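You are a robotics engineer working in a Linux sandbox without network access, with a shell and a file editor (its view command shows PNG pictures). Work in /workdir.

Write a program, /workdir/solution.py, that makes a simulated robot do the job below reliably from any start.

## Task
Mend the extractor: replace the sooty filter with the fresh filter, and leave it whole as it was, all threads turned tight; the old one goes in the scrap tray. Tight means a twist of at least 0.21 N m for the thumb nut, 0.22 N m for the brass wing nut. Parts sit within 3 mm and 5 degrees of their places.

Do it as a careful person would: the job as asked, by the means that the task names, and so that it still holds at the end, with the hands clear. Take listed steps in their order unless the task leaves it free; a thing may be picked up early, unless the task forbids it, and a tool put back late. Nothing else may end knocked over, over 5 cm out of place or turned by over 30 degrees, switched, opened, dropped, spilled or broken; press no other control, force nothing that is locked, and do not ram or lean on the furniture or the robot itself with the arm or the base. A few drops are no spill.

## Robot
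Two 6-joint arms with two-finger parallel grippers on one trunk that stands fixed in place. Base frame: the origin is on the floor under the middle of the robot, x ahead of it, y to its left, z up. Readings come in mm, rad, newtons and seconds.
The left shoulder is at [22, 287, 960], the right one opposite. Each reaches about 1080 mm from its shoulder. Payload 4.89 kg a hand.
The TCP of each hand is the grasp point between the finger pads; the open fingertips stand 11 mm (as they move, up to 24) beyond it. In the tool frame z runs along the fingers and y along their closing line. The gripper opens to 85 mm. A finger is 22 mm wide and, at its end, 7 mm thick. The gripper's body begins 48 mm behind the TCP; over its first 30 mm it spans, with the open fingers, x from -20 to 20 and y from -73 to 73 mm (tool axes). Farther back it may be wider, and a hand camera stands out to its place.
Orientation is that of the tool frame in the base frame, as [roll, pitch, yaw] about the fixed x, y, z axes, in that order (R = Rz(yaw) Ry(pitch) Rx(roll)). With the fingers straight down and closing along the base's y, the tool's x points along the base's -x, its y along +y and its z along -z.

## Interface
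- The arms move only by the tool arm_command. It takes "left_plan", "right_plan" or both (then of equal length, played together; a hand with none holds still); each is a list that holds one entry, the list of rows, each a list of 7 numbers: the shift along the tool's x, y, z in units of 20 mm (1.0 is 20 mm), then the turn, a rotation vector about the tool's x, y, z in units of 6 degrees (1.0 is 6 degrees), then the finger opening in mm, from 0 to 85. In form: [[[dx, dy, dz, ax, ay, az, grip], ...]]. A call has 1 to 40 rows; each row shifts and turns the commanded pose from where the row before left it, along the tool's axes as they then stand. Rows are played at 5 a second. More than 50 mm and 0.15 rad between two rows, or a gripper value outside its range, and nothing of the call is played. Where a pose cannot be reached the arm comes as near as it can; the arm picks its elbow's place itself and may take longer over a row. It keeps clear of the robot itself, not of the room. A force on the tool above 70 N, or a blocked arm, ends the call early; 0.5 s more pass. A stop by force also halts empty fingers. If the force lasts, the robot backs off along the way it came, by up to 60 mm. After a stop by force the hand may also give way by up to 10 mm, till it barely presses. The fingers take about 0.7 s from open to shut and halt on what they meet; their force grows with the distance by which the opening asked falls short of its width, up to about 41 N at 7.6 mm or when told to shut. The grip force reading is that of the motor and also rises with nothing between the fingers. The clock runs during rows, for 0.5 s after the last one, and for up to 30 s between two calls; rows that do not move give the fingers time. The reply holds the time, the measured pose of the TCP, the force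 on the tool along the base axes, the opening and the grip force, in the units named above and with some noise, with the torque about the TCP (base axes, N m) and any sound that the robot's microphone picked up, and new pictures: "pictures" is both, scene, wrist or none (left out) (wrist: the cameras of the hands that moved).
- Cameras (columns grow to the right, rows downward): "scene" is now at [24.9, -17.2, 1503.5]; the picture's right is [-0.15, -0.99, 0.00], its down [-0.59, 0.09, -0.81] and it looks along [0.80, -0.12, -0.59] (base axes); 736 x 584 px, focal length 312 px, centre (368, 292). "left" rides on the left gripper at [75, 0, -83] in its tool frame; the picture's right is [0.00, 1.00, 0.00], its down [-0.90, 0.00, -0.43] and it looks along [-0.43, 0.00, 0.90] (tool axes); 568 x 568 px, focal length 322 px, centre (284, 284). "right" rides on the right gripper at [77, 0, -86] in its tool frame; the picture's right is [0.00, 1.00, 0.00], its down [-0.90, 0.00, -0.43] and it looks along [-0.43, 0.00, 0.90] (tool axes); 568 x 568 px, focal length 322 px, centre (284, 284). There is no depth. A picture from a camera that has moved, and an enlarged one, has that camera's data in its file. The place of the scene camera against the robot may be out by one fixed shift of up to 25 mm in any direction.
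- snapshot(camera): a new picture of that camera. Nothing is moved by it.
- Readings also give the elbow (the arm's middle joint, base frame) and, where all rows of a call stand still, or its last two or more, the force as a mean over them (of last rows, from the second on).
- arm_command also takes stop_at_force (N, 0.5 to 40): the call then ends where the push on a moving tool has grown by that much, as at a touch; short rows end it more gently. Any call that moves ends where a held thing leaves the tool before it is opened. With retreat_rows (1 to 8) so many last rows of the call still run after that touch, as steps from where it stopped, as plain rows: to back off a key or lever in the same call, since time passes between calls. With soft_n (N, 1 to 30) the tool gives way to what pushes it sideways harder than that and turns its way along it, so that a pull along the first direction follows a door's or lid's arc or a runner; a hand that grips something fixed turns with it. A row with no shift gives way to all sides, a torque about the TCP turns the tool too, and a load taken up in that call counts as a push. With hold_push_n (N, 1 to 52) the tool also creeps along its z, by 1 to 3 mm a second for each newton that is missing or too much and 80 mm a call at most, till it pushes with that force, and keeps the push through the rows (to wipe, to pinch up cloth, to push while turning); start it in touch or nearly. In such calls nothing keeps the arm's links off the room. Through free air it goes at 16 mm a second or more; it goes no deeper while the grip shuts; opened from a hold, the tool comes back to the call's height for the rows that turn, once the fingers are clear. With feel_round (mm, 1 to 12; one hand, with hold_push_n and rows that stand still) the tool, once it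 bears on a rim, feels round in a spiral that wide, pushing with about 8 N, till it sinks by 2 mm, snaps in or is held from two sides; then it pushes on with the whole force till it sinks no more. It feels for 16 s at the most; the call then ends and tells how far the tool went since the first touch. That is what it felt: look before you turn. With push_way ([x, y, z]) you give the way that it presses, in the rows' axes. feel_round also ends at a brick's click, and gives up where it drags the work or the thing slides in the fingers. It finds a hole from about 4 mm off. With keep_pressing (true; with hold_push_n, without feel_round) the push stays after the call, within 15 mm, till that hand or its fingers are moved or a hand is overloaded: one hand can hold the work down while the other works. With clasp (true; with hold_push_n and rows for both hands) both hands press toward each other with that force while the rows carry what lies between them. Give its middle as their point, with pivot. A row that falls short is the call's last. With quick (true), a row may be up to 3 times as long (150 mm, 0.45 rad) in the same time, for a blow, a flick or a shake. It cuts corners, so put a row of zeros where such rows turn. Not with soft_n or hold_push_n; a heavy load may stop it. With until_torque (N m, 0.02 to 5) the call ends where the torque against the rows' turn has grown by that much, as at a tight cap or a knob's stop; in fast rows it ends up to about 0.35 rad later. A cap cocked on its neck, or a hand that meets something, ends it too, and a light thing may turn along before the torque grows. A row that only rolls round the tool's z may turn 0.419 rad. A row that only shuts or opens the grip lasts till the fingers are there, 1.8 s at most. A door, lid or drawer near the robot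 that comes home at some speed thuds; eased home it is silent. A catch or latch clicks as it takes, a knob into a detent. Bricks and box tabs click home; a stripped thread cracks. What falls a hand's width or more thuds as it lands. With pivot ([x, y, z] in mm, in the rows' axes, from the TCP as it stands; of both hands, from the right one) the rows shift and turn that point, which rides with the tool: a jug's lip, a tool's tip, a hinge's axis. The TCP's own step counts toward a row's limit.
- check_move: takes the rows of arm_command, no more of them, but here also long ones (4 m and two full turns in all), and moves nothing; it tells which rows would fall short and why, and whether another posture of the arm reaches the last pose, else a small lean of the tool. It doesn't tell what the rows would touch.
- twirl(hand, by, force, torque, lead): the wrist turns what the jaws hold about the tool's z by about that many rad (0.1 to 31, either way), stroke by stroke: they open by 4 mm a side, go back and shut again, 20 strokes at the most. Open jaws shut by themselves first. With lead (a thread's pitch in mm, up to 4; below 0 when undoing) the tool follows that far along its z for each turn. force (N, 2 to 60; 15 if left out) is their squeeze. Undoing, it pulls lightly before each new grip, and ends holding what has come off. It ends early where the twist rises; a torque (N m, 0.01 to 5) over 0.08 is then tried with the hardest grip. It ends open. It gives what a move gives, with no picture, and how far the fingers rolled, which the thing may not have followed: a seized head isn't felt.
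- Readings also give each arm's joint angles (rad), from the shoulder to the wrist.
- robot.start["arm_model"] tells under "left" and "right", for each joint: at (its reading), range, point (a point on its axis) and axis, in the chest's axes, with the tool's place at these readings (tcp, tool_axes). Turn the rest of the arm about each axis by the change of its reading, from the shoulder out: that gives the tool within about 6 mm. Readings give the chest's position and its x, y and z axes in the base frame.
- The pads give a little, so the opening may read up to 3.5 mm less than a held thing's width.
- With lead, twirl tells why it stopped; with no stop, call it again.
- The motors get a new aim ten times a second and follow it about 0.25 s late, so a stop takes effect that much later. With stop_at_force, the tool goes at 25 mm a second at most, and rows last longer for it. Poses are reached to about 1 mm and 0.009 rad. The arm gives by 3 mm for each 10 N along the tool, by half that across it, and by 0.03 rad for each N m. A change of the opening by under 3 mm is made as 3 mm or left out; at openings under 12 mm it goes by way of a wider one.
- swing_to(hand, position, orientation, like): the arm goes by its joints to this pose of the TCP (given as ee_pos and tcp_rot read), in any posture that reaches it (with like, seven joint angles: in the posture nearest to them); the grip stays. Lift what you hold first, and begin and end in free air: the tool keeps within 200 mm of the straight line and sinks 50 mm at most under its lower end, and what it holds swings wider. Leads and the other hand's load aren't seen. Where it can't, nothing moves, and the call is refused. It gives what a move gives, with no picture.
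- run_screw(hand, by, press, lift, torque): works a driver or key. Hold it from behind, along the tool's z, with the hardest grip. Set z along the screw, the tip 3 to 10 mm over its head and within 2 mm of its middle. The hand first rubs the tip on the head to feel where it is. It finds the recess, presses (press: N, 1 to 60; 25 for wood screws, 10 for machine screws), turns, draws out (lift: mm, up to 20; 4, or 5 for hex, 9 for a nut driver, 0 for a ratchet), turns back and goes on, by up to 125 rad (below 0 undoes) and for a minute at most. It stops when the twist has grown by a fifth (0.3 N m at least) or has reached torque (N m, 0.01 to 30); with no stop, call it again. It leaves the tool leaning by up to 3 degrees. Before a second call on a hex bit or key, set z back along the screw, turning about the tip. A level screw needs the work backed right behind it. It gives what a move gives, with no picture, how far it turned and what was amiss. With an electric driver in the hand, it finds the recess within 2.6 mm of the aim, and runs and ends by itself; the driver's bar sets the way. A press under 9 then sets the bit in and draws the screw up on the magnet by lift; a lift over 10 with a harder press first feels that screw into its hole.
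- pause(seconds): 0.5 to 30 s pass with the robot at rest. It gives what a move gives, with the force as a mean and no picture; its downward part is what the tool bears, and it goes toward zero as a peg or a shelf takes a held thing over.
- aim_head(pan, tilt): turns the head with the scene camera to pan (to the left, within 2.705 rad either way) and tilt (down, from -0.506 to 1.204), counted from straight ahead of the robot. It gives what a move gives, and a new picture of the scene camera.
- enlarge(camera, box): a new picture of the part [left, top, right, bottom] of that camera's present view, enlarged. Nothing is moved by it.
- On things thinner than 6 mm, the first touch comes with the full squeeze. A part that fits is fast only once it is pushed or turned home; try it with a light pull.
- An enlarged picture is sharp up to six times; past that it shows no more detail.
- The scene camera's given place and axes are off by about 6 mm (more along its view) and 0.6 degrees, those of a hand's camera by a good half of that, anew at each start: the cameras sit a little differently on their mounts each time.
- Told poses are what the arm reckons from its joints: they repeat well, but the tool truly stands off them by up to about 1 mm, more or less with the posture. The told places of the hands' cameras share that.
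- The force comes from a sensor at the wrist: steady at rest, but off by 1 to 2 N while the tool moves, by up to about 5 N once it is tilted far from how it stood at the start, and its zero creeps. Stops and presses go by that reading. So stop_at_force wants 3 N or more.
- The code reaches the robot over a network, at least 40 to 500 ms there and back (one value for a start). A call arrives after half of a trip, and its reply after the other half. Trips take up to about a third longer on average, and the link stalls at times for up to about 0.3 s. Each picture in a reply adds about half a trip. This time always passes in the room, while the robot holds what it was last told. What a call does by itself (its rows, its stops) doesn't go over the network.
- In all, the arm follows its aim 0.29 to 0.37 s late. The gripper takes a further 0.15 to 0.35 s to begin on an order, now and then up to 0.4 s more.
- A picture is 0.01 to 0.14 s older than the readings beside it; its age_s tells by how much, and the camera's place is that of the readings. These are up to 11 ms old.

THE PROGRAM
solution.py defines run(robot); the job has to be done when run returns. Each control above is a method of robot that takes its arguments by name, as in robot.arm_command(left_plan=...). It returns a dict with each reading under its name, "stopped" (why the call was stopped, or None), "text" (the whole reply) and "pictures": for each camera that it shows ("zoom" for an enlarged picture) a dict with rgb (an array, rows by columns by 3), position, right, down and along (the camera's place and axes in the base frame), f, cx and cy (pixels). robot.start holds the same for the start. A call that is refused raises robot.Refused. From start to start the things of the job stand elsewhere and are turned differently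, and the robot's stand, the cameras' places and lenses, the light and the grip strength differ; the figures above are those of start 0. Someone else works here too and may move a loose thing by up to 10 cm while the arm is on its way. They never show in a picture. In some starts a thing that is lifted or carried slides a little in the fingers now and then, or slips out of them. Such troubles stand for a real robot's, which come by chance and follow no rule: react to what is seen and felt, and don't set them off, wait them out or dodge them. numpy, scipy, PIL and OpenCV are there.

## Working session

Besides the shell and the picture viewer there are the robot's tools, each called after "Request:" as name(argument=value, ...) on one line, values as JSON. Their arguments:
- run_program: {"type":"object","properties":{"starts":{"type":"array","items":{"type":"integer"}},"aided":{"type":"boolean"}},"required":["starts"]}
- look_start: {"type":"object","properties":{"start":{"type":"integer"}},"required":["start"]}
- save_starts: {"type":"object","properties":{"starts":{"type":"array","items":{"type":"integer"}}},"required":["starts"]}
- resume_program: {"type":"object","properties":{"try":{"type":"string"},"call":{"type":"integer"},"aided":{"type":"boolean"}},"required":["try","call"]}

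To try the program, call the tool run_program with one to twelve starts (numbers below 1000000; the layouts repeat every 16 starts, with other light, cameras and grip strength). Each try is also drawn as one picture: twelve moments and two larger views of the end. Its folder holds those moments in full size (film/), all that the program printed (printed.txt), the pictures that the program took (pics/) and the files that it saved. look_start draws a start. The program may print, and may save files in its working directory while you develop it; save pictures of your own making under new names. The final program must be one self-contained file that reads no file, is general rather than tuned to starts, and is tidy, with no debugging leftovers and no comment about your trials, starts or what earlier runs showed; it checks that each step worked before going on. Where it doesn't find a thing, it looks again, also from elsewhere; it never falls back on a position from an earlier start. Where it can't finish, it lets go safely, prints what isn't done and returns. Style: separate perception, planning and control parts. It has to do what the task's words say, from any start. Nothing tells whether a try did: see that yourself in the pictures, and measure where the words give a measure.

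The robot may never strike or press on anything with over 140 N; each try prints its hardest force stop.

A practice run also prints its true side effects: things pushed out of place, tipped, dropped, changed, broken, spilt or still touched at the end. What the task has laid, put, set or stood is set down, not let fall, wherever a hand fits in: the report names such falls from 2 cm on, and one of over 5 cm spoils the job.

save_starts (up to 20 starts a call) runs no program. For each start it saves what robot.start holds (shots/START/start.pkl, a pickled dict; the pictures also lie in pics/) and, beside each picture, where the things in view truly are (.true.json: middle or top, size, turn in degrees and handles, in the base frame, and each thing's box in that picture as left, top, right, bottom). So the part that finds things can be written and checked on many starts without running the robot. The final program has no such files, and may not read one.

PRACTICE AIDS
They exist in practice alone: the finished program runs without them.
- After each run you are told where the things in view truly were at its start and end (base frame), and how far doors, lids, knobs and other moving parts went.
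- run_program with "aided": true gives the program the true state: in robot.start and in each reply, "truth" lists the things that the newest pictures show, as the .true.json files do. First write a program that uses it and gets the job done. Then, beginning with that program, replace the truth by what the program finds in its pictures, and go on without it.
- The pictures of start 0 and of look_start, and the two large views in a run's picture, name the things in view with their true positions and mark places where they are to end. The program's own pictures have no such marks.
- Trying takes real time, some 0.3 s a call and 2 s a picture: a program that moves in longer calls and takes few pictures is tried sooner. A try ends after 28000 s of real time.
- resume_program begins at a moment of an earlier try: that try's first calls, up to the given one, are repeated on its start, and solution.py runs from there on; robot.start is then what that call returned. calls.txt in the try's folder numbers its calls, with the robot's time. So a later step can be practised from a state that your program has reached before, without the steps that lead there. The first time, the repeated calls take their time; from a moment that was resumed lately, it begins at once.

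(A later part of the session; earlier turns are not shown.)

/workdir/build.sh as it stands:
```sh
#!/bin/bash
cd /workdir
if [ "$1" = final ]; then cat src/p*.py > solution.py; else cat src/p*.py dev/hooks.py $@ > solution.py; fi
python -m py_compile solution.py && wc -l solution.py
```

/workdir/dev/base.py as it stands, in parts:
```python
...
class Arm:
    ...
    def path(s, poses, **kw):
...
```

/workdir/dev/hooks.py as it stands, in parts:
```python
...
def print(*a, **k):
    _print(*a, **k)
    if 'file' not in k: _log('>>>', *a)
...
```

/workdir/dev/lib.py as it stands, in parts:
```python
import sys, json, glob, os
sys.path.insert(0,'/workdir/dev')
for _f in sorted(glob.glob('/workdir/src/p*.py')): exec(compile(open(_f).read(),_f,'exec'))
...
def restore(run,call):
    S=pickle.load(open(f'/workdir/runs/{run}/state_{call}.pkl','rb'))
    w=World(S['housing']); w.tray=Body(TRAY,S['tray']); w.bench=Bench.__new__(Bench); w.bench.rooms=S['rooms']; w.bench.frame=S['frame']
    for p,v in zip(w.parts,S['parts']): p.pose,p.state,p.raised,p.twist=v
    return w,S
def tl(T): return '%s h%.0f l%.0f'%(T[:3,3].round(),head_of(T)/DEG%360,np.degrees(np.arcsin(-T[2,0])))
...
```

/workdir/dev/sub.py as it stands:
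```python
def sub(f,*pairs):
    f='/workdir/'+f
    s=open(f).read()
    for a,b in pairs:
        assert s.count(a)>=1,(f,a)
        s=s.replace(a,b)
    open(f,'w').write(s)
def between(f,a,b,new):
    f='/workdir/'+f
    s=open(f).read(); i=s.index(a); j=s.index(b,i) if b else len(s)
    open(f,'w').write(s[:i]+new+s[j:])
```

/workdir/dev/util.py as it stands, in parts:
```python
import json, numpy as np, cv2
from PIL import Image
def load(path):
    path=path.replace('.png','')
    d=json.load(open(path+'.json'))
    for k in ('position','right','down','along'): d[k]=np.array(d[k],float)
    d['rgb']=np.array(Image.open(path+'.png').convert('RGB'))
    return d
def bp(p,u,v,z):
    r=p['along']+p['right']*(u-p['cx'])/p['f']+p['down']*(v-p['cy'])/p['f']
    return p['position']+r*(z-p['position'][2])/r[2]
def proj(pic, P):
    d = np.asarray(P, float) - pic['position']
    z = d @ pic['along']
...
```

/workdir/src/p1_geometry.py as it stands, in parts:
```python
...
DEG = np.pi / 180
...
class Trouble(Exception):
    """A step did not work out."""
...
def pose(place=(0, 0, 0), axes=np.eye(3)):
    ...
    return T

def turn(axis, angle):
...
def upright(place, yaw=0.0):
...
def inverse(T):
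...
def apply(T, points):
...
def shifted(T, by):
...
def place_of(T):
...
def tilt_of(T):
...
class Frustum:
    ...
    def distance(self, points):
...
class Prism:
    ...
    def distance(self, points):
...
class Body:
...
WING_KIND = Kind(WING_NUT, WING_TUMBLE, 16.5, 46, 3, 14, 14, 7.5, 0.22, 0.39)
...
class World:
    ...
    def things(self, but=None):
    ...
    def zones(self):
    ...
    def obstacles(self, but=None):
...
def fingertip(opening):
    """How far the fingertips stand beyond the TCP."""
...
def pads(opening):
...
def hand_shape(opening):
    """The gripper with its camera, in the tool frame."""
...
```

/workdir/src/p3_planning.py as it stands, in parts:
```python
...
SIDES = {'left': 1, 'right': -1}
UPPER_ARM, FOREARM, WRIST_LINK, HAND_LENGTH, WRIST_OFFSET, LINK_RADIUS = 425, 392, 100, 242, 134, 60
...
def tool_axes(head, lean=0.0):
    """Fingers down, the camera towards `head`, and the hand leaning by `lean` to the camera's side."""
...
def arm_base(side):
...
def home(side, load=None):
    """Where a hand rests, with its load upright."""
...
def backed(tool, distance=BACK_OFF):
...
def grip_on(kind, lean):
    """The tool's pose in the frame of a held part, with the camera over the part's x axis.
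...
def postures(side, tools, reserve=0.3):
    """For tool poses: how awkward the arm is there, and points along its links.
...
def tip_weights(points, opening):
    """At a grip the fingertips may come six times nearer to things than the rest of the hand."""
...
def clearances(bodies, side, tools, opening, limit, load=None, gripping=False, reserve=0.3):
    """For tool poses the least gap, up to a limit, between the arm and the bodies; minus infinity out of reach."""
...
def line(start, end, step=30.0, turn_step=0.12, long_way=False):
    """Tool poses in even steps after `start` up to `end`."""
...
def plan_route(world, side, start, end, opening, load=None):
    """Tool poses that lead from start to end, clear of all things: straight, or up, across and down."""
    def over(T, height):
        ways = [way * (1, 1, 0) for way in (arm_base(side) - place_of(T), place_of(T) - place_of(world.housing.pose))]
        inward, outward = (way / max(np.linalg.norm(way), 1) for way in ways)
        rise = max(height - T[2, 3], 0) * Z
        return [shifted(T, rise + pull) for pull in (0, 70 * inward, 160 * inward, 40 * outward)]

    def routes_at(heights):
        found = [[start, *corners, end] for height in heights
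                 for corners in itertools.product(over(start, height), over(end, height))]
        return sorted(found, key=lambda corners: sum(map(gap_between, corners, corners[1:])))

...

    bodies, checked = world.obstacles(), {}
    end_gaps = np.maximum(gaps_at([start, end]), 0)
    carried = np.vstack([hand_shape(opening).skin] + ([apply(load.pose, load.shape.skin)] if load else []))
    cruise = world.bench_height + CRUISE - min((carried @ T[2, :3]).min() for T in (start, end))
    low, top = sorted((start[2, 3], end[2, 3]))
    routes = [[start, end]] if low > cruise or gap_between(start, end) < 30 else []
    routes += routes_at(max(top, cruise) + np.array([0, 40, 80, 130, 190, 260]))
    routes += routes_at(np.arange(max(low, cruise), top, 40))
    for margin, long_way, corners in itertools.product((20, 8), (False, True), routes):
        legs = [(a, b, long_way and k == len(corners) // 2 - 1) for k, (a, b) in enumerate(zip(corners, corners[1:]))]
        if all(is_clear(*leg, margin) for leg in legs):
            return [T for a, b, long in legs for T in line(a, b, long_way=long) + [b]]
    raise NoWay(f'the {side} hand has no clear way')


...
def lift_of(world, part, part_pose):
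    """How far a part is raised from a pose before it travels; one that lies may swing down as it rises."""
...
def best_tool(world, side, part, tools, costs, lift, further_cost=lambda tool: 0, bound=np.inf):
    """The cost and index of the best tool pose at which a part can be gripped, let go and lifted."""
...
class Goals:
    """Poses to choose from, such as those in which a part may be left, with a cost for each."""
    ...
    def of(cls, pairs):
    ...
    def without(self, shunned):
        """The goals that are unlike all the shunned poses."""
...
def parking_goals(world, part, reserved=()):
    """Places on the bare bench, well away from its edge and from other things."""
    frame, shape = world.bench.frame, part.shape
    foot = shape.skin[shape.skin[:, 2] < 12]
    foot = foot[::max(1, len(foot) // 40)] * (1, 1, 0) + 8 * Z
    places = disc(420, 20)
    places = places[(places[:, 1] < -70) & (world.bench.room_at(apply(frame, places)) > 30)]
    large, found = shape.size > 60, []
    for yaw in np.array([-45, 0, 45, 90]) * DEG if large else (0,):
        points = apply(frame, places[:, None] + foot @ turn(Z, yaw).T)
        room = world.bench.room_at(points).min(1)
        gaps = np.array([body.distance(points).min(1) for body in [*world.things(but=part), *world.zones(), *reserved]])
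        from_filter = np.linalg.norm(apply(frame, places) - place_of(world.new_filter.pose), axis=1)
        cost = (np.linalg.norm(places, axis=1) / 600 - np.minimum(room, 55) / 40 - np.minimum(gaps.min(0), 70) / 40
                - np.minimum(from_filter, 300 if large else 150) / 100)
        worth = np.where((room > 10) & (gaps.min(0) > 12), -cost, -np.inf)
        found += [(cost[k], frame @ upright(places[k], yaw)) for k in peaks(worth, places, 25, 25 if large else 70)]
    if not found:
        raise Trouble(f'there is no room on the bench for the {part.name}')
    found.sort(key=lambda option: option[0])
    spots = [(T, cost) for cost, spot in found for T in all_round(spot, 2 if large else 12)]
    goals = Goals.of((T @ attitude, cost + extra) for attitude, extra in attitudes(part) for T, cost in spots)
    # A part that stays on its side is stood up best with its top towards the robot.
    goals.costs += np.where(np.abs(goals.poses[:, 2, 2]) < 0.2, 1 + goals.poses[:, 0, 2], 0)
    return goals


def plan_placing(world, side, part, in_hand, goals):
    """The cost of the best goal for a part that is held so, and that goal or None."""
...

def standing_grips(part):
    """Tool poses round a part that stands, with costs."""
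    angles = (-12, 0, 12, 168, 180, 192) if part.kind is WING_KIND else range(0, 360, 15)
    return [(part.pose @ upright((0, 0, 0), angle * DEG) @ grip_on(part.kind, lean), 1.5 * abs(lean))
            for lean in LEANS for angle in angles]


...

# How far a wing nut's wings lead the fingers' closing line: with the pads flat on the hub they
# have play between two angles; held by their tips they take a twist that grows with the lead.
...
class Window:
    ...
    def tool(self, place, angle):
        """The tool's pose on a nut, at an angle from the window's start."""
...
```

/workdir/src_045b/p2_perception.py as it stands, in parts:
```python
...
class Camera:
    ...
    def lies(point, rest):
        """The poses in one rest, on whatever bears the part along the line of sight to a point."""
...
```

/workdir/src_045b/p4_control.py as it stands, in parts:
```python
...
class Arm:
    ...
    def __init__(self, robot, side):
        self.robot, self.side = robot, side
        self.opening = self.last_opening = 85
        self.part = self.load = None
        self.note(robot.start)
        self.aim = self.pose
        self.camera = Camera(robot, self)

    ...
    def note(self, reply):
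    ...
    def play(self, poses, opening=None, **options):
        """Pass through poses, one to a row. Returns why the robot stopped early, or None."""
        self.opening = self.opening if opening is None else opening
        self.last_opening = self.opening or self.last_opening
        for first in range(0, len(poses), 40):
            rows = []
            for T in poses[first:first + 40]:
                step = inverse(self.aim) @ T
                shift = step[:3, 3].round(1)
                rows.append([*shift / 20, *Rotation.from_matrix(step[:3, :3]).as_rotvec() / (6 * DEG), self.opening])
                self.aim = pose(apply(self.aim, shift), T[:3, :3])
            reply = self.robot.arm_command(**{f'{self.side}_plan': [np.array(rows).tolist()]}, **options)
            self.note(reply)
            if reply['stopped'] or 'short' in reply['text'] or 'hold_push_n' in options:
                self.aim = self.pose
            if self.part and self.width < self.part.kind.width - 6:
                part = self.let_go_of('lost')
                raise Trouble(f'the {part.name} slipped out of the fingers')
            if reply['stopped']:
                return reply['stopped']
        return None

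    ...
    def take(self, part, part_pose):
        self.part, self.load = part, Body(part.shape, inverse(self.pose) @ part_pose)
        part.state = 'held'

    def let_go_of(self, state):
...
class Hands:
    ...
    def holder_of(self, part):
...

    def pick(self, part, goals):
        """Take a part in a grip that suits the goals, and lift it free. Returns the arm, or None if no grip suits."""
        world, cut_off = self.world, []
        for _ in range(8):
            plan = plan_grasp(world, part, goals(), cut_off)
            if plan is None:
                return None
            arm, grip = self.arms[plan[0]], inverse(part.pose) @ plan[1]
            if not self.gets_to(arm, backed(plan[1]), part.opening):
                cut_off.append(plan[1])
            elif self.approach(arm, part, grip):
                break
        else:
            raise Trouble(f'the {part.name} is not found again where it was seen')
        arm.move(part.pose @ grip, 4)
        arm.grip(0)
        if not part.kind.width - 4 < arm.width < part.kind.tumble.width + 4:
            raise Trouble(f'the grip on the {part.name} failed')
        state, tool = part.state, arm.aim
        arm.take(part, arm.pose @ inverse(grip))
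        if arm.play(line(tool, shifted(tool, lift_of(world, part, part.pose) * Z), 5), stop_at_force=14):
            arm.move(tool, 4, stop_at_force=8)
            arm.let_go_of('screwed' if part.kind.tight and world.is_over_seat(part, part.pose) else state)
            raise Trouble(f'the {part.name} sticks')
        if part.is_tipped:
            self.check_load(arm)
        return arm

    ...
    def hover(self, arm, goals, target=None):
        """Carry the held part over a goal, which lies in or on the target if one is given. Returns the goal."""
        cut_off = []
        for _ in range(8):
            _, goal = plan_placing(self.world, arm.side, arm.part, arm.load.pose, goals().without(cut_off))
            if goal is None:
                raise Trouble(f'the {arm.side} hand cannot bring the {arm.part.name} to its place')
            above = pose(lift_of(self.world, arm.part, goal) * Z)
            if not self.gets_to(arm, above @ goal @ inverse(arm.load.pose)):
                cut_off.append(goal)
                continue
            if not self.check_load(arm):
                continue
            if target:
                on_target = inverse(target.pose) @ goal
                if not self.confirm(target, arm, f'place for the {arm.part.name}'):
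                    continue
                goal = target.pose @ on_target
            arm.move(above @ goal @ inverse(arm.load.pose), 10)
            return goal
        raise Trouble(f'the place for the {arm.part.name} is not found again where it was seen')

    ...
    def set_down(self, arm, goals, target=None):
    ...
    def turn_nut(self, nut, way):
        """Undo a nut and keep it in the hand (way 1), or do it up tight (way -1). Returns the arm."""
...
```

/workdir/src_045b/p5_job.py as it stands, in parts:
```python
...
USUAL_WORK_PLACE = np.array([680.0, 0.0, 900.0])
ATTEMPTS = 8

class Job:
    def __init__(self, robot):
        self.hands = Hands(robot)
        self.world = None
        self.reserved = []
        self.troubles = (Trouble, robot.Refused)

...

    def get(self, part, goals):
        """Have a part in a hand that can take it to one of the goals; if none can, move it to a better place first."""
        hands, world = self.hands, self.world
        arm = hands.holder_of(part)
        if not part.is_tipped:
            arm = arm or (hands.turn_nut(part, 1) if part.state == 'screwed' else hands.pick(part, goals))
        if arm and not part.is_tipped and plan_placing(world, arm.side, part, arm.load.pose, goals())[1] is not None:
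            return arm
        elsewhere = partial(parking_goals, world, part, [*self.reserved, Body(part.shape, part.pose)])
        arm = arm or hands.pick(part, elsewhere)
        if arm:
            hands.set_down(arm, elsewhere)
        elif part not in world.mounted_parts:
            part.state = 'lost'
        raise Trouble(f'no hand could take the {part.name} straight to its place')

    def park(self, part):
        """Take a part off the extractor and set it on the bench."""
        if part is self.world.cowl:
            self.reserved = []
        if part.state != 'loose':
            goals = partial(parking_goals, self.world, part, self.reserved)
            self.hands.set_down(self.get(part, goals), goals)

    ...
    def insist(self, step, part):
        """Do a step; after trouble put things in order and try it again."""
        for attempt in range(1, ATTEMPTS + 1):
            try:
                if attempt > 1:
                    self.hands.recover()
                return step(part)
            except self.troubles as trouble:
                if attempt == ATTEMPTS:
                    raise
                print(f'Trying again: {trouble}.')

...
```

```bash
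cd /workdir && cat > /tmp/fix.py <<'EOF'
import sys; sys.path.insert(0,'/workdir/dev')
from sub import sub, between
between('src/p3_planning.py','def standing_grips','# How far a wing nut',
'''def grips_round(part, point, heads, leans, bench_height):
    """Tool poses with the fingertips just past a point of a part, but clear of what it lies on, with costs."""
    floor, found = max(part.bottom, bench_height) + 1.5, []
    for head, lean in itertools.product(heads, leans):
        axes = tool_axes(head, lean)
        tip = point + 9 * axes[:, 2]
        tip[2] = max(tip[2], floor + 11 * abs(np.sin(lean)))
        found.append((pose(tip - fingertip(part.width) * axes[:, 2], axes), 1.5 * abs(lean)))
    return found


def proper_grips(world, part):
    """Tool poses in which the pads close squarely on a part, whether it stands or lies."""
    if not part.is_tipped:
        angles = (-12, 0, 12, 168, 180, 192) if part.kind is WING_KIND else range(0, 360, 15)
        return Goals.of((part.pose @ upright((0, 0, 0), angle * DEG) @ grip_on(part.kind, lean), 1.5 * abs(lean))
                        for lean in LEANS for angle in angles)
    is_upside_down = tilt_of(part.pose) > 160 * DEG
    ahead = part.pose[:2, 0 if is_upside_down else 2]
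    heads = np.arctan2(ahead[1], ahead[0]) + np.arange(0, 360, 30 if is_upside_down else 180) * DEG
    return Goals.of(grips_round(part, apply(part.pose, part.kind.tumble.waist * Z), heads, LEANS, world.bench_height))


def makeshift_grips(world, part):
    """Tool poses that pinch a part in a tight spot anyhow, if need be with the edge of the pads."""
    leans = np.array([-42, -30, -22, -15, -10, -5, 0, 5, 10, 15, 22, 30]) * DEG
    grips = grips_round(part, part.middle, np.arange(0, 360, 15) * DEG, leans, world.bench_height)
    return Goals.of((shifted(tool, aside * tool[:3, 0] * (1, 1, 0)), cost + abs(aside) / 5)
                    for aside in (0, -7, 7) for tool, cost in grips)


def plan_grasp(world, part, grips, goals):
    """The side and the one of the grips with which a part is best taken to one of the goals, or None."""
    def cost_of_placing(side, tool):
        return plan_placing(world, side, part, inverse(tool) @ part.pose, goals)[0]

    best, bound = None, np.inf
    for side in SIDES:
        fits = clearances([part, *world.obstacles(but=part)], side, grips.poses, part.opening, 4, gripping=True) >= 4
        bound, k = best_tool(world, side, part, grips.poses, np.where(fits, grips.costs, np.inf),
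                             lift_of(world, part, part.pose), partial(cost_of_placing, side), bound)
        best = best if k is None else (side, grips.poses[k])
    return best


''')
sub('src/p4_control.py',
("""    def pick(self, part, goals):
""","""    def pick(self, part, goals, grips=proper_grips):
"""),
("plan = plan_grasp(world, part, goals(), cut_off)","plan = plan_grasp(world, part, grips(world, part).without(cut_off), goals())"),
("""        if not part.kind.width - 4 < arm.width < part.kind.tumble.width + 4:
""","""        if not (part.kind.width - 4 < arm.width < part.kind.tumble.width + 4 if grips is proper_grips else arm.width > 6):
"""),
("""            if self.part and self.width < self.part.kind.width - 6:
""","""            if self.part and self.width < self.empty_width:
"""),
("""        self.part = self.load = None
        self.note(robot.start)
""","""        self.part = self.load = None
        self.empty_width = 0.0  # below it, the fingers have lost their load
        self.note(robot.start)
"""),
("""        part.state = 'held'
""","""        self.empty_width = min(part.kind.width - 6, 0.8 * self.width - 2)
        part.state = 'held'
"""))
sub('src/p5_job.py',
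("arm = arm or hands.pick(part, elsewhere)\n","arm = arm or hands.pick(part, elsewhere) or hands.pick(part, elsewhere, makeshift_grips)\n"))
EOF
python /tmp/fix.py; cat > /tmp/t.py <<'EOF'
import sys; sys.path.insert(0,'/workdir/dev')
from lib import *
import time
for seed in (1039,1080,1086,1101,1114,1128,1007,1056,1077,1125,1093,1144):
    w,S=restore('mc',seed)
    part=[p for p in w.parts if p.state in('fallen','lost')]
    part=part[0]; part.state='fallen'
    goals=parking_goals(w,part,[Body(part.shape,part.pose)])
    t=time.time(); r=plan_grasp(w,part,makeshift_grips(w,part),goals)
    print(seed,part.name,place_of(w.housing.pose).round(),apply(inverse(w.housing.pose),part.middle).round(),'t%.0f'%(tilt_of(part.pose)/DEG),r and (r[0],tl(r[1])),'%.1f'%(time.time()-t))
EOF
python /tmp/t.py; grep -h "lower ->" runs/044*/log.txt | awk '{print int($NF)}' | sort -n | uniq -c
```

```text
1039 left wing nut [628. -40. 900.] [-135.  -38.    8.] t90 ('left', '[505.  28. 925.] h135 l-0') 1.0
1080 left wing nut [698.  34. 900.] [-121.    7.    8.] t90 None 0.5
1086 left wing nut [766. 103. 899.] [-139.   -6.    8.] t90 ('left', '[664. 197. 924.] h135 l-0') 0.5
1101 left wing nut [697. -38. 901.] [-121.  -13.   10.] t0 None 0.5
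1114 left wing nut [698. -38. 899.] [ -42. -133.    8.] t90 ('right', '[ 577. -101.  926.] h210 l-10') 0.6
1128 left wing nut [698.  34. 900.] [-119.  -19.    8.] t90 None 0.4
1007 right wing nut [629.  32. 900.] [167. -25.   8.] t90 ('right', '[ 725. -112.  926.] h60 l-42') 4.7
1056 right wing nut [769.  32. 900.] [ 86. -82.   8.] t90 ('right', '[768. -90. 927.] h45 l-15') 4.3
1077 right wing nut [768. 103. 899.] [ 70. -76.  10.] t0 ('right', '[756.  -8. 927.] h225 l15') 0.5
1125 right wing nut [698.  33. 900.] [143. -35.   8.] t90 ('right', '[775. -94. 925.] h135 l-5') 4.3
1093 thumb nut [734.  69. 900.] [44. 15. 85.] t180 None 0.5
1144 thumb nut [663.  -2. 900.] [ -4. -62.  90.] t90 ('left', '[ 615.  -45. 1005.] h225 l10') 10.5
      8 15
     23 16
      2 26
      9 27
      8 28
      8 29
      4 30
      1 35
      3 50
      7 51
      6 52
      1 56
     12 57
      3 58
```

```bash
cd /workdir && cat > /tmp/t3.py <<'EOF'
import sys; sys.path.insert(0,'/workdir/dev')
from lib import *
import lib
for seed in (1080,1101,1128,1093):
    w,S=restore('mc',seed)
    part=[p for p in w.parts if p.state in('fallen','lost')][0]; part.state='fallen'
    print(seed,apply(inverse(w.housing.pose),part.middle).round(),'old',apply(inverse(w.housing.pose),w.old_filter.middle).round())
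    G=makeshift_grips(w,part); side='right' if seed==1093 else 'left'
    g=np.minimum(*[clearances(w.obstacles(but=part),side,G.poses,o,12,gripping=True) for o in (part.opening,round(part.width))])
    for k in np.argsort(-g)[:4]:
        T=G.poses[k]; res=[]; L=lift_of(w,part,part.pose)
        for o,TT,n in ((part.opening,T,'at'),(part.opening,backed(T,25),'b25'),(part.opening,backed(T),'b50'),(round(part.width),T,'cl'),(round(part.width),shifted(T,L/2*Z),'l1'),(round(part.width),shifted(T,L*Z),'l2')):
            P=hand_shape(o).skin; W=tip_weights(P,o)
            if not np.isfinite(postures(side,TT[None])[0][0]): res.append((n,'reach'))
            for b in w.obstacles(but=part):
                d=b.distance(apply(TT,P))*W
                if d.min()<4: res.append((n,'housing' if b is w.housing else 'tray' if b is w.tray else getattr(b,'name','?'),float(round(d.min(),1)),P[d.argmin()].round().tolist()))
        print('   ',tl(T),k//288,'%.1f'%g[k],res)
EOF
python /tmp/t3.py
```

```text
1080 [-121.    7.    8.] old [-214.    2.   47.]
    [612. 129. 924.] h135 l-0 2 2.1 [('at', 'housing', 2.1, [-19.0, 46.0, -23.0]), ('at', 'cowl', 3.1, [-30.0, 0.0, -60.0]), ('b25', 'housing', 2.1, [-19.0, 46.0, -23.0]), ('cl', 'housing', 2.1, [-20.0, 33.0, -17.0]), ('cl', 'cowl', 3.1, [-30.0, 0.0, -60.0]), ('l1', 'housing', 2.1, [-20.0, 33.0, -17.0])]
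    [610. 131. 926.] h315 l-10 1 1.5 [('at', 'sooty filter', 1.5, [-53.0, -16.0, -75.0]), ('cl', 'sooty filter', 1.5, [-53.0, -16.0, -75.0])]
    [615. 126. 926.] h315 l-10 0 0.3 [('at', 'housing', 0.9, [19.0, -34.0, -17.0]), ('at', 'cowl', 1.2, [98.0, 11.0, -97.0]), ('at', 'sooty filter', 1.5, [-53.0, 16.0, -75.0]), ('cl', 'housing', 0.3, [20.0, -21.0, -14.0]), ('cl', 'cowl', 1.2, [98.0, 11.0, -97.0]), ('cl', 'sooty filter', 1.5, [-53.0, 16.0, -75.0]), ('l1', 'housing', 1.6, [20.0, -21.0, -14.0]), ('l1', 'cowl', 1.2, [98.0, 11.0, -97.0]), ('l2', 'cowl', 2.6, [96.0, 15.0, -94.0])]
    [608. 130. 926.] h330 l-15 1 -1.1 [('at', 'housing', -0.2, [11.0, 38.0, 19.0]), ('at', 'tray', 2.4, [-11.0, -44.0, -7.0]), ('at', 'sooty filter', -1.1, [-42.0, -16.0, -75.0]), ('cl', 'housing', 2.1, [20.0, 33.0, -17.0]), ('cl', 'sooty filter', -1.1, [-42.0, -16.0, -75.0])]
1101 [-121.  -13.   10.] old [-215.   -1.   47.]
    [596.  46. 928.] h315 l-10 1 2.9 [('at', 'sooty filter', 2.9, [-53.0, -16.0, -75.0]), ('cl', 'sooty filter', 2.9, [-53.0, -16.0, -75.0])]
    [598.  44. 927.] h135 l-0 2 1.3 [('at', 'housing', 1.3, [-20.0, -39.0, -19.0]), ('b25', 'housing', 1.3, [-20.0, -39.0, -19.0]), ('cl', 'housing', 1.3, [-20.0, -22.0, -14.0]), ('l1', 'housing', 1.3, [-20.0, -22.0, -14.0])]
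    [597.  45. 927.] h135 l5 2 -0.1 [('at', 'sooty filter', -0.1, [85.0, -15.0, -70.0]), ('cl', 'housing', 4.0, [-20.0, -9.0, -14.0]), ('cl', 'sooty filter', -0.1, [85.0, -15.0, -70.0]), ('l1', 'housing', 4.0, [-20.0, -9.0, -14.0])]
    [601.  41. 928.] h315 l-10 0 -0.3 [('at', 'housing', -0.1, [20.0, 26.0, -15.0]), ('at', 'cowl', 0.3, [98.0, -11.0, -97.0]), ('at', 'sooty filter', 2.9, [-53.0, -16.0, -75.0]), ('cl', 'housing', -0.3, [20.0, 9.0, -14.0]), ('cl', 'cowl', 0.3, [98.0, -11.0, -97.0]), ('cl', 'sooty filter', 2.9, [-53.0, -16.0, -75.0]), ('l1', 'housing', -0.3, [20.0, 9.0, -14.0]), ('l1', 'cowl', 0.3, [98.0, -11.0, -97.0]), ('l2', 'cowl', 0.3, [98.0, -11.0, -97.0])]
1128 [-119.  -19.    8.] old [-214.    2.   47.]
    [593. 111. 926.] h315 l-10 1 1.5 [('at', 'sooty filter', 1.5, [-53.0, -16.0, -75.0]), ('cl', 'sooty filter', 1.5, [-53.0, -16.0, -75.0])]
    [595. 109. 924.] h135 l-0 2 -0.2 [('at', 'housing', -0.2, [-19.0, 46.0, -23.0]), ('at', 'cowl', 3.1, [-30.0, 30.0, -60.0]), ('b25', 'housing', -0.2, [-19.0, 46.0, -23.0]), ('cl', 'housing', -0.1, [-20.0, 33.0, -17.0]), ('cl', 'cowl', 3.1, [-30.0, 30.0, -60.0]), ('l1', 'housing', -0.1, [-20.0, 33.0, -17.0])]
    [593. 112. 926.] h315 l-15 1 -1.4 [('at', 'sooty filter', -1.4, [-49.0, -16.0, -75.0]), ('cl', 'sooty filter', -1.4, [-49.0, -16.0, -75.0])]
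    [594. 110. 925.] h135 l5 2 -1.6 [('at', 'housing', 2.7, [-19.0, 34.0, -17.0]), ('at', 'sooty filter', -1.6, [85.0, -4.0, -70.0]), ('cl', 'housing', 2.4, [-20.0, 21.0, -14.0]), ('cl', 'sooty filter', -1.6, [85.0, -4.0, -70.0]), ('l1', 'housing', 2.4, [-20.0, 21.0, -14.0])]
1093 [44. 15. 85.] old [-214.   -6.   46.]
    [ 781.   36. 1004.] h300 l30 2 11.9 [('b50', 'reach'), ('l2', 'reach')]
    [ 781.   36. 1004.] h120 l-30 1 11.9 [('b50', 'reach'), ('l2', 'reach')]
    [ 781.   37. 1004.] h300 l22 2 10.6 [('b50', 'reach'), ('l2', 'reach')]
    [ 781.   37. 1004.] h120 l-22 1 9.4 [('b50', 'reach'), ('l2', 'reach')]
```

```bash
cd /workdir/dev; export OMP_NUM_THREADS=1 OPENBLAS_NUM_THREADS=1; (timeout 1500 python mc3.py "range(1000,3000,2)" > /tmp/m1.txt 2>&1 & timeout 1500 python mc3.py "range(1001,3000,2)" > /tmp/m2.txt 2>&1; wait); cat /tmp/m1.txt /tmp/m2.txt | awk '{print $3}' | sort | uniq -c; grep -hv " ok \| noslip " /tmp/m1.txt /tmp/m2.txt | sort -k6,6 | cut -c1-250
```

```text
Still running in the background as job /tmp/bash_jobs.1000/8ff21e8b092e (pid 10643).
```

```bash
cat /tmp/bash_jobs.1000/8ff21e8b092e/stdout
```

```text
     15 FAIL
      1 away
     98 noslip
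    281 ok
1235 201 FAIL 7s park cowl {SLIP travel} {AT [ -17. -116.   49.] t96} <<NH>> * {AT [ -17. -116.   49.] t96} 
1296 212 FAIL 1s park cowl {SLIP travel} {AT [-137. -167.   49.] t96} <<there is no room on the bench for the cowl.>> * 
1370 219 FAIL 7s park cowl {SLIP travel} {AT [-133. -146.   49.] t96} <<NH>> * {AT [-133. -146.   49.] t96} 
1080 209 FAIL 9s tighten left_wing_nut {SLIP travel} {AT [-121.    7.    8.] t90} <<NH>> * {AT [-121.    7.    8.] t90} 
1101 198 FAIL 17s tighten left_wing_nut {SLIP move} {AT [-121.  -13.   10.] t0} <<NH>> * {AT [-121.  -13.   10.] t0} 
1128 209 FAIL 10s tighten left_wing_nut {SLIP travel} {AT [-119.  -19.    8.] t90} <<NH>> * {AT [-119.  -19.    8.] t90} 
1337 206 FAIL 17s tighten left_wing_nut {SLIP move} {AT [-116.  -29.   10.] t0} <<NH>> * {AT [-116.  -29.   10.] t0} 
1076 202 away 19s park lid {SLIP travel} {AT [-124. -115.    8.] t180} l h165 l55 [-205 -204] {AT [-199. -200.    8.] t0} <<NH>> 
1303 206 FAIL 15s fit lid {SLIP travel} {AT [66. 35. 84.] t0} <<the place for the lid is not found again where it was seen.>> * 
1351 200 FAIL 135s park lid {SLIP travel} {AT [ -28. -171.    8.] t180} r h225 l0 [-260 -120] {AT [-260. -120.    8.] t180} <<NH>> r h195 l-0 [ -20 -160] {AT [ -20. -160.    8.] t180} <<NH>> r h225 l-0 [-260 -120] {AT [-260. -120.    8.] t180} <<NH>>
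1199 209 FAIL 24s tighten right_wing_nut {SLIP travel} {AT [118.  37.  10.] t0} <<NH>> * {AT [118.  37.  10.] t0} 
1202 212 FAIL 4s park right_wing_nut U(r W56 l-55) {SLIP travel} {AT [127.  18.   7.] t123} <<NH>> * {AT [127.  18.   7.] t123} 
1388 209 FAIL 7s park right_wing_nut U(r W88 l15) {SLIP travel} {AT [ 106. -123.    8.] t90} <<NH>> * {AT [ 106. -123.    8.] t90} 
1227 227 FAIL 6s scrap sooty_filter {SLIP travel} {AT [ -65. -106.   29.] t90} <<NH>> * {AT [ -65. -106.   29.] t90} 
1274 198 FAIL 6s scrap sooty_filter {SLIP travel} {AT [-119. -120.   29.] t90} <<NH>> * {AT [-119. -120.   29.] t90} 
1093 222 FAIL 7s tighten thumb_nut {SLIP move} {AT [44. 15. 85.] t180} <<NH>> * {AT [44. 15. 85.] t180} 
```

```bash
cd /workdir && cat > /tmp/t4.py <<'EOF'
import sys; sys.path.insert(0,'/workdir/dev')
from lib import *
import lib
def ab(w,p): return apply(inverse(w.housing.pose),p).round()
w,S=restore('mc',1076); T=S['arms']['left'][0]
print(place_of(w.housing.pose),tl(T),[(p.name,p.state,ab(w,p.middle)) for p in w.parts if p.state=='loose'])
for r in (0.12,0.2,0.3): print(r,clearances(w.obstacles(),'left',T[None],85,40,reserve=r))
for dz in range(0,200,15):
    TT=shifted(T,dz*Z); wr=place_of(TT)-HAND_LENGTH*TT[:3,2]-arm_base('left')
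    print(dz,postures('left',TT[None],0.12)[0],clearances(w.obstacles(),'left',TT[None],54,40,reserve=0.12),np.hypot(*wr[:2]).round())
up=shifted(T,250*Z)
for t in line(up,home('left'),40): print(tl(t),postures('left',t[None],0.12)[0])
w,S=restore('mc',1303); 
for side,(T,n,L) in S['arms'].items(): print(side,tl(T),n)
for seed in (1235,1370,1227,1274,1388):
    w,S=restore('mc',seed); part=[p for p in w.parts if p.state in('fallen','lost')][0]
    print(seed,place_of(w.housing.pose).round(),part.name,ab(w,part.middle),'axis',(w.housing.pose[:3,:3].T@part.pose[:3,2]).round(1),[(p.name,ab(w,p.middle)[:2]) for p in w.parts if p.state=='loose'])
EOF
python /tmp/t4.py
```

```text
[663.53  -1.42 899.79] [287.  23. 991.] h165 l55 [('right wing nut', 'loose', array([-139., -179.,   11.])), ('left wing nut', 'loose', array([-239., -161.,   10.])), ('cowl', 'loose', array([ 221., -178.,   87.])), ('thumb nut', 'loose', array([ -59., -220.,    9.])), ('lid', 'loose', array([-199., -200.,    8.])), ('fresh filter', 'loose', array([   0., -122.,   42.]))]
0.12 [40.]
0.2 [40.]
0.3 [40.]
0 [0.17] [40.] 349.0
15 [0.17] [40.] 349.0
30 [0.17] [40.] 349.0
45 [0.17] [40.] 349.0
60 [0.17] [40.] 349.0
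75 [0.17] [40.] 349.0
90 [0.17] [40.] 349.0
105 [0.17] [40.] 349.0
120 [0.17] [40.] 349.0
135 [0.17] [40.] 349.0
150 [0.17] [40.] 349.0
165 [0.17] [40.] 349.0
180 [0.17] [40.] 349.0
195 [0.17] [40.] 349.0
[ 293.   61. 1242.] h167 l50 [0.16]
[ 299.  100. 1244.] h168 l45 [0.15]
[ 304.  139. 1246.] h169 l40 [0.12]
[ 310.  178. 1248.] h171 l35 [0.09]
[ 316.  217. 1249.] h172 l30 [0.05]
[ 321.  256. 1251.] h173 l25 [inf]
[ 327.  295. 1253.] h175 l20 [inf]
[ 333.  333. 1255.] h176 l15 [inf]
[ 339.  372. 1256.] h177 l10 [0.13]
[ 344.  411. 1258.] h179 l5 [0.16]
[ 350.  450. 1260.] h180 l-0 [0.17]
left [ 804.   49. 1051.] h191 l-0 lid
right [ 350. -450. 1260.] h180 l-0 None
1235 [628.  32. 901.] cowl [ -17. -116.   49.] axis [ 1.   0.2 -0.1] [('right wing nut', array([ 140., -160.])), ('left wing nut', array([-241., -140.])), ('fresh filter', array([182.,  12.]))]
1370 [769.  35. 901.] cowl [-133. -146.   49.] axis [ 0.9  0.3 -0.1] [('right wing nut', array([ 101., -200.])), ('left wing nut', array([  39., -140.])), ('fresh filter', array([186., -89.]))]
1227 [768.  33. 899.] sooty filter [ -65. -106.   29.] axis [-1. -0.  0.] [('right wing nut', array([  62., -199.])), ('left wing nut', array([   0., -139.])), ('cowl', array([-179., -180.])), ('thumb nut', array([ -20., -201.])), ('lid', array([ 280., -179.])), ('fresh filter', array([ 167., -103.]))]
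1274 [697. -37. 901.] sooty filter [-119. -120.   29.] axis [ 0.9 -0.4  0. ] [('right wing nut', array([ 219., -201.])), ('left wing nut', array([ -42., -140.])), ('cowl', array([-202., -201.])), ('thumb nut', array([ 281., -140.])), ('lid', array([ -40., -201.])), ('fresh filter', array([  71., -153.]))]
1388 [700.  35. 900.] right wing nut [ 106. -123.    8.] axis [-0.4 -0.9  0. ] [('fresh filter', array([  75., -154.]))]
```

```bash
cd /workdir && cat > /tmp/fix.py <<'EOF'
import sys; sys.path.insert(0,'/workdir/dev')
from sub import sub, between
sub('src/p3_planning.py',
('''        return [shifted(T, rise + pull) for pull in (0, 70 * inward, 160 * inward, 40 * outward)]

    def routes_at(heights):
        found = [[start, *corners, end] for height in heights
                 for corners in itertools.product(over(start, height), over(end, height))]
''',
'''        slanting = [90 * turn(Z, angle) @ inward for angle in (-1, 1)]
        return [shifted(T, rise + pull) for pull in (0, 70 * inward, 160 * inward, 40 * outward, *slanting)]

    def routes_at(heights, *via):
        found = [[start, up, *via, down, end] for height in heights
                 for up, down in itertools.product(over(start, height), over(end, height))]
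'''),
('''    routes += routes_at(np.arange(max(low, cruise), top, 40))
''',
'''    routes += routes_at(np.arange(max(low, cruise), top, 40))
    routes += routes_at([cruise, cruise + 130], shifted(home(side, load), (150, -250 * SIDES[side], 0)))
'''),
('''clear of all things: straight, or up, across and down."""''','''clear of all things: straight, or up, across and down.

    Where no such way is clear, the route goes round by a pose in the middle of the arm's reach.
    """'''),
('''    """Places on the bare bench, well away from its edge and from other things."""
''','''    """Places on the bare bench, well away from its edge, from other things and, if possible, from reserved places."""
'''),
('''        gaps = np.array([body.distance(points).min(1) for body in [*world.things(but=part), *world.zones(), *reserved]])
''',
'''        gap, spare = (reduce(np.minimum, (body.distance(points).min(1) for body in bodies), np.full(len(places), 70))
                      for bodies in ([*world.things(but=part), *world.zones()], reserved))
'''),
('''        cost = (np.linalg.norm(places, axis=1) / 600 - np.minimum(room, 55) / 40 - np.minimum(gaps.min(0), 70) / 40
                - np.minimum(from_filter, 300 if large else 150) / 100)
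        worth = np.where((room > 10) & (gaps.min(0) > 12), -cost, -np.inf)
''',
'''        cost = (np.linalg.norm(places, axis=1) / 600 - np.minimum(room, 55) / 40 - np.minimum(gap, spare) / 40
                - np.minimum(from_filter, 300 if large else 150) / 100 + 4 * (spare <= 12))
        worth = np.where((room > 10) & (gap > 12), -cost, -np.inf)
'''))
sub('src/p4_control.py',
("""        self.empty_width = 0.0  # below it, the fingers have lost their load
""","""        self.empty_width = 0.0  # below it, the fingers have lost their load
        self.tries = 0  # to bring the load to its place
"""),
("""        part.state = 'held'
""","""        part.state, self.tries = 'held', 0
"""),
("""        cut_off = []
        for _ in range(8):
            _, goal = plan_placing""","""        cut_off = []
        arm.tries += 1
        for _ in range(8):
            _, goal = plan_placing"""))
between('src/p5_job.py','    def get(self, part, goals):','    def park(self',
'''    def get(self, part, goals):
        """Have a part in a hand that can take it to one of the goals.

        If no hand can, or one has failed to time and again, the part is moved to a better place first.
        """
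        hands, world = self.hands, self.world
        arm = hands.holder_of(part)
        if not part.is_tipped:
            arm = arm or (hands.turn_nut(part, 1) if part.state == 'screwed' else hands.pick(part, goals))
            if arm and arm.tries < 3 and plan_placing(world, arm.side, part, arm.load.pose, goals())[1] is not None:
                return arm
        self.poor_places.append(Body(part.shape, part.pose))
        elsewhere = partial(parking_goals, world, part, self.reserved + self.poor_places)
        arm = arm or hands.pick(part, elsewhere) or hands.pick(part, elsewhere, makeshift_grips)
        if arm:
            hands.set_down(arm, elsewhere)
        elif part not in world.mounted_parts:
            part.state = 'lost'
        raise Trouble(f'no hand could take the {part.name} straight to its place')

''')
sub('src/p5_job.py',
("""        self.reserved = []
        self.troubles""","""        self.reserved = []  # for the cowl
        self.poor_places = []  # from which the present step's part could not be taken to its place
        self.troubles"""),
('''try it again."""
        for attempt''','''try it again."""
        self.poor_places = []
        for attempt'''),
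("ATTEMPTS = 8","ATTEMPTS = 10"))
EOF
python /tmp/fix.py; ./build.sh final; awk 'length>120{print FILENAME": "FNR": "length}' src/*.py;  cd dev; export OMP_NUM_THREADS=1 OPENBLAS_NUM_THREADS=1; (python mc3.py "[1296,1076,1303,1029]" & python mc3.py "[1351,1113,1121,1052]"; wait) | cut -c1-330; python stuck.py "[570,1134]"
```

```text
1914 solution.py
src/p4_control.py: 359: 122
1296 212 ok 1s park cowl {SLIP travel} {AT [-137. -167.   49.] t96} l h75 l-84 [-200 -140] <<NH>> 
1076 202 ok 26s park lid {SLIP travel} {AT [ -91. -146.    8.] t180} r h195 l55 [-202 -207] {AT [-199. -200.    8.] t0} <<NH>> 
1303 206 ok 3s fit lid {SLIP travel} {AT [66. 35. 84.] t0} l h165 l-0  
1029 206 ok 9s tighten left_wing_nut {SLIP lower} {AT [-83.   0.  98.] t0} l h168 l15  T(l W114 l15 a104 hold37) 
1351 200 FAIL 139s park lid {SLIP travel} {AT [ -28. -171.    8.] t180} r h225 l0 [-260 -120] {AT [-260. -120.    8.] t180} <<NH>> r h225 l-0 [ 120 -120] {AT [ 120. -120.    8.] t180} <<NH>> r h165 l-0 [  80 -200] {AT [  80. -200.    8.] t180} <<NH>> r h195 l0 [ -20 -160] {AT [ -20. -160. *    8.] t180} <<NH>> r h195 l-0 [ -20
1113 220 ok 28s tighten right_wing_nut {SLIP move} {AT [89. 32. 86.] t0} r h206 l-0 [ -36 -158] <<NH>> r h256 l22  T(r W102 l15 a26 hold16) 
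1121 198 ok 3s park left_wing_nut U(l W114 l15) {SLIP travel} {AT [ -12. -128.    8.] t90} r h315 l0 [ 290 -140] {AT [ 280. -140.    8.] t90} <<NH>> r h105 l-63 [ 302 -241] {AT [ 300. -240.   10.] t0} <<NH>> 
1052 212 ok 2s park thumb_nut U(l W180 l8) {SLIP travel} {AT [-71. -15.  85.] t0} r h180 l8 [ 281 -134] 
0 of 2 1s worst 0.8
```

```bash
cd /workdir && cat > /tmp/t5.py <<'EOF'
import sys; sys.path.insert(0,'/workdir/dev')
from lib import *
import lib, time
def ab(w,p): return apply(inverse(w.housing.pose),p).round()
w,S=restore('mc',1351); part=w.lid
print(place_of(w.housing.pose),[(p.name,p.state,ab(w,p.middle)) for p in w.parts if p.state in('loose','fallen')])
G=parking_goals(w,part); tl_=np.array([tilt_of(T)/DEG for T in G.poses]).round()
print(len(G.costs),{t:(int((tl_==t).sum()),G.costs[tl_==t].min().round(2)) for t in set(tl_)})
grips=proper_grips(w,part)
for side in SIDES:
    g=clearances([part,*w.obstacles(but=part)],side,grips.poses,part.opening,12,gripping=True)
    for T,c in zip(grips.poses[g>=4],g[g>=4]):
        if abs(T[2,0])>0.6:
            t=time.time(); cost,goal=plan_placing(w,side,part,inverse(T)@part.pose,G)
            print(side,tl(T),round(c,1),round(cost,2),goal is not None and round(tilt_of(goal)/DEG),'%.1f'%(time.time()-t))
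EOF
python /tmp/t5.py
```

```text
[698.44 -38.81 899.48] [('right wing nut', 'loose', array([  40., -140.,   10.])), ('left wing nut', 'loose', array([  21., -219.,   12.])), ('cowl', 'loose', array([-161., -181.,   87.])), ('thumb nut', 'loose', array([200., -81.,   9.])), ('lid', 'fallen', array([ -20., -160.,    8.])), ('fresh filter', 'loose', array([ 172., -195.,   42.]))]
6480 {np.float64(70.0): (1296, np.float64(-1.22)), np.float64(45.0): (1296, np.float64(-1.85)), np.float64(180.0): (1296, np.float64(3.03)), np.float64(55.0): (1296, np.float64(-1.6)), np.float64(63.0): (1296, np.float64(-1.4))}
right [ 566. -143.  923.] h45 l-42 11.1 5.22 180 0.3
right [ 573. -145.  923.] h105 l-42 9.2 5.22 180 0.3
right [ 573. -146.  921.] h105 l-55 4.1 1.2 70 0.0
right [ 576. -143.  923.] h135 l-42 9.8 5.22 180 0.2
right [ 577. -144.  921.] h135 l-55 4.9 1.21 70 0.1
```

```bash
cd /workdir && python - <<'EOF'
import sys; sys.path.insert(0,'/workdir/dev')
from sub import sub
sub('src/p4_control.py',
("""        if not (part.kind.width - 4 < arm.width < part.kind.tumble.width + 4 if grips is proper_grips else arm.width > 6):
""","""        least, most = (part.kind.width - 4, part.kind.tumble.width + 4) if grips is proper_grips else (6, part.opening)
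        if not least < arm.width < most:
"""))
EOF
awk 'length>120{print FILENAME": "FNR": "length}' src/*.py; ./build.sh
```

```text
2003 solution.py
```

Request:
run_program(starts=[306,307,311,312,315,308], aided=false)

```text
start 306: the program ran to its end; ended at 1795 s after 712 calls; force stops 0; side effects: none; picture: runs/046_start306/film.png
truly, at the start (base frame, mm): fresh filter middle [526.0, -155.0, 942.0], turned 43.0 degrees; intake cowl middle [627.0, 33.0, 1062.0], turned -45.0 degrees; brass wing nut middle [569.0, 92.0, 990.0], turned -45.0 degrees; brass wing nut middle [686.0, -25.0, 990.0], turned -45.0 degrees; fume scrap top [475.0, 185.0, 904.0], turned -45.0 degrees; extractor housing middle [627.0, 33.0, 995.0], turned -45.0 degrees; scrap tray middle [475.0, 185.0, 915.0], turned -45.0 degrees
truly, at the end (base frame, mm): fresh filter middle [628.0, 33.0, 1018.0], turned 58.0 degrees; intake cowl middle [627.0, 32.0, 1062.0], turned -45.0 degrees; brass wing nut middle [568.0, 92.0, 990.0], turned -43.0 degrees; brass wing nut middle [685.0, -26.0, 990.0], turned -31.0 degrees; sooty filter middle [475.0, 185.0, 946.0], turned -27.0 degrees; fume scrap top [475.0, 185.0, 904.0], turned -45.0 degrees
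truly, parts that move: left workbench drawer slides from 0 (shut) to 415 (open) mm: 0 at the start, 0 to 0 on the way, 0 at the end
The thumb nut is tight: it bore 0.38 N m.
The left wing nut is tight: it bore 0.44 N m.
The right wing nut is tight: it bore 0.40 N m.
The filter is replaced and the extractor is closed.
END real 1325 pics 153

start 307: the program ran to its end; ended at 2172 s after 886 calls; force stops 0; side effects: none; picture: runs/046_start307/film.png
truly, at the start (base frame, mm): fresh filter middle [813.0, -158.0, 942.0], turned -70.0 degrees; intake cowl middle [769.0, 33.0, 1062.0], turned -45.0 degrees; brass wing nut middle [710.0, 92.0, 990.0], turned -45.0 degrees; brass wing nut middle [827.0, -25.0, 990.0], turned -45.0 degrees; fume scrap top [617.0, 185.0, 904.0], turned -45.0 degrees
truly, at the end (base frame, mm): intake cowl middle [767.0, 32.0, 1062.0], turned -46.0 degrees; brass wing nut middle [710.0, 91.0, 990.0], turned -37.0 degrees; brass wing nut middle [825.0, -29.0, 990.0], turned -83.0 degrees; sooty filter middle [615.0, 185.0, 946.0], turned -45.0 degrees; fume scrap top [617.0, 185.0, 904.0], turned -45.0 degrees
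truly, parts that move: left workbench drawer slides from 0 (shut) to 415 (open) mm: 0 at the start, 0 to 0 on the way, 0 at the end
The thumb nut is tight: it bore 0.37 N m.
The left wing nut is tight: it bore 0.42 N m.
The right wing nut is tight: it bore 0.39 N m.
The filter is replaced and the extractor is closed.
END real 1675 pics 195

start 311: the program ran to its end; ended at 2259 s after 920 calls; force stops 0; side effects: none; picture: runs/046_start311/film.png
truly, at the start (base frame, mm): fresh filter middle [742.0, -46.0, 942.0], turned -119.0 degrees; intake cowl middle [769.0, 104.0, 1062.0], turned -45.0 degrees; brass wing nut middle [710.0, 162.0, 990.0], turned -45.0 degrees; brass wing nut middle [827.0, 45.0, 990.0], turned -45.0 degrees; fume scrap top [617.0, 256.0, 904.0], turned -45.0 degrees
truly, at the end (base frame, mm): fresh filter middle [768.0, 103.0, 1018.0], turned -111.0 degrees; intake cowl middle [768.0, 102.0, 1062.0], turned -46.0 degrees; brass wing nut middle [710.0, 162.0, 990.0], turned -26.0 degrees; brass wing nut middle [826.0, 42.0, 990.0], turned 93.0 degrees; sooty filter middle [616.0, 257.0, 946.0], turned -30.0 degrees; fume scrap top [617.0, 256.0, 904.0], turned -45.0 degrees
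truly, parts that move: left workbench drawer slides from 0 (shut) to 415 (open) mm: 0 at the start, 0 to 0 on the way, 0 at the end
The thumb nut is tight: it bore 0.41 N m.
Trying again: the cowl slipped out of the fingers.
The left wing nut is tight: it bore 0.46 N m.
The right wing nut is tight: it bore 0.43 N m.
The filter is replaced and the extractor is closed.
END real 1812 pics 208

start 312: the program ran to its end; ended at 1737 s after 746 calls; force stops 0; side effects: none; picture: runs/046_start312/film.png
truly, at the start (base frame, mm): fresh filter middle [684.0, -301.0, 942.0], turned -83.0 degrees; intake cowl middle [698.0, -38.0, 1062.0], turned -45.0 degrees; brass wing nut middle [639.0, 21.0, 990.0], turned -45.0 degrees; brass wing nut middle [757.0, -96.0, 990.0], turned -45.0 degrees; fume scrap top [546.0, 114.0, 904.0], turned -45.0 degrees
truly, at the end (base frame, mm): fresh filter middle [699.0, -39.0, 1018.0], turned -69.0 degrees; intake cowl middle [698.0, -38.0, 1062.0], turned -45.0 degrees; brass wing nut middle [639.0, 21.0, 990.0], turned -36.0 degrees; brass wing nut middle [756.0, -97.0, 990.0], turned -155.0 degrees; sooty filter middle [546.0, 114.0, 946.0], turned -29.0 degrees; fume scrap top [546.0, 114.0, 904.0], turned -45.0 degrees
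truly, parts that move: left workbench drawer slides from 0 (shut) to 415 (open) mm: 0 at the start, 0 to 0 on the way, 0 at the end
The thumb nut is tight: it bore 0.37 N m.
The left wing nut is tight: it bore 0.44 N m.
The right wing nut is tight: it bore 0.48 N m.
The filter is replaced and the extractor is closed.
END real 1352 pics 167

start 315: the program ran to its end; ended at 2456 s after 1097 calls; force stops 0; side effects: none; picture: runs/046_start315/film.png
truly, at the start (base frame, mm): fresh filter middle [838.0, -162.0, 942.0], turned -118.0 degrees; intake cowl middle [769.0, 33.0, 1062.0], turned -45.0 degrees; brass wing nut middle [710.0, 92.0, 990.0], turned -45.0 degrees; brass wing nut middle [827.0, -26.0, 990.0], turned -45.0 degrees; fume scrap top [617.0, 185.0, 904.0], turned -45.0 degrees; scrap tray middle [617.0, 185.0, 915.0], turned -45.0 degrees
truly, at the end (base frame, mm): fresh filter middle [769.0, 32.0, 1018.0], turned -103.0 degrees; intake cowl middle [767.0, 32.0, 1062.0], turned -45.0 degrees; brass wing nut middle [710.0, 91.0, 990.0], turned -42.0 degrees; brass wing nut middle [827.0, -28.0, 990.0], turned 91.0 degrees; sooty filter middle [618.0, 186.0, 946.0], turned -46.0 degrees; fume scrap top [617.0, 185.0, 904.0], turned -45.0 degrees
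truly, parts that move: left workbench drawer slides from 0 (shut) to 415 (open) mm: 0 at the start, 0 to 0 on the way, 0 at the end
The thumb nut is tight: it bore 0.40 N m.
The left wing nut is tight: it bore 0.42 N m.
The right wing nut is tight: it bore 0.40 N m.
The filter is replaced and the extractor is closed.
END real 1951 pics 218

start 308: the program ran to its end; ended at 1778 s after 728 calls; force stops 0; side effects: fume wing1 is still touched; picture: runs/046_start308/film.png
truly, at the start (base frame, mm): fresh filter middle [680.0, -147.0, 942.0], turned 133.0 degrees; intake cowl middle [769.0, 33.0, 1062.0], turned -45.0 degrees; brass wing nut middle [710.0, 92.0, 990.0], turned -45.0 degrees; brass wing nut middle [827.0, -26.0, 990.0], turned -45.0 degrees; fume scrap top [617.0, 185.0, 904.0], turned -45.0 degrees
truly, at the end (base frame, mm): fresh filter middle [768.0, 32.0, 1018.0], turned 164.0 degrees; intake cowl middle [767.0, 32.0, 1062.0], turned -46.0 degrees; brass wing nut middle [710.0, 91.0, 990.0], turned -38.0 degrees; brass wing nut middle [551.0, -450.0, 1243.0], turned 1.0 degrees; sooty filter middle [618.0, 186.0, 946.0], turned -49.0 degrees; fume scrap top [617.0, 185.0, 904.0], turned -45.0 degrees
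truly, parts that move: left workbench drawer slides from 0 (shut) to 415 (open) mm: 0 at the start, 0 to 0 on the way, 0 at the end
Trying again: the fresh filter slipped out of the fingers.
The thumb nut is tight: it bore 0.40 N m.
The left wing nut is tight: it bore 0.45 N m.
Trying again: the right wing nut slipped out of the fingers.
Trying again: the right hand cannot bring the right wing nut to its place.
Trying again: the right hand cannot bring the right wing nut to its place.
Trying again: the right hand cannot bring the right wing nut to its place.
Trying again: the right hand cannot bring the right wing nut to its place.
Trying again: the right hand cannot bring the right wing nut to its place.
Trying again: the right hand cannot bring the right wing nut to its place.
Trying again: the right hand cannot bring the right wing nut to its place.
Trying again: the right hand cannot bring the right wing nut to its place.
Stopped: the right hand cannot bring the right wing nut to its place. Not done: tighten the right wing nut.
END real 1403 pics 167
```

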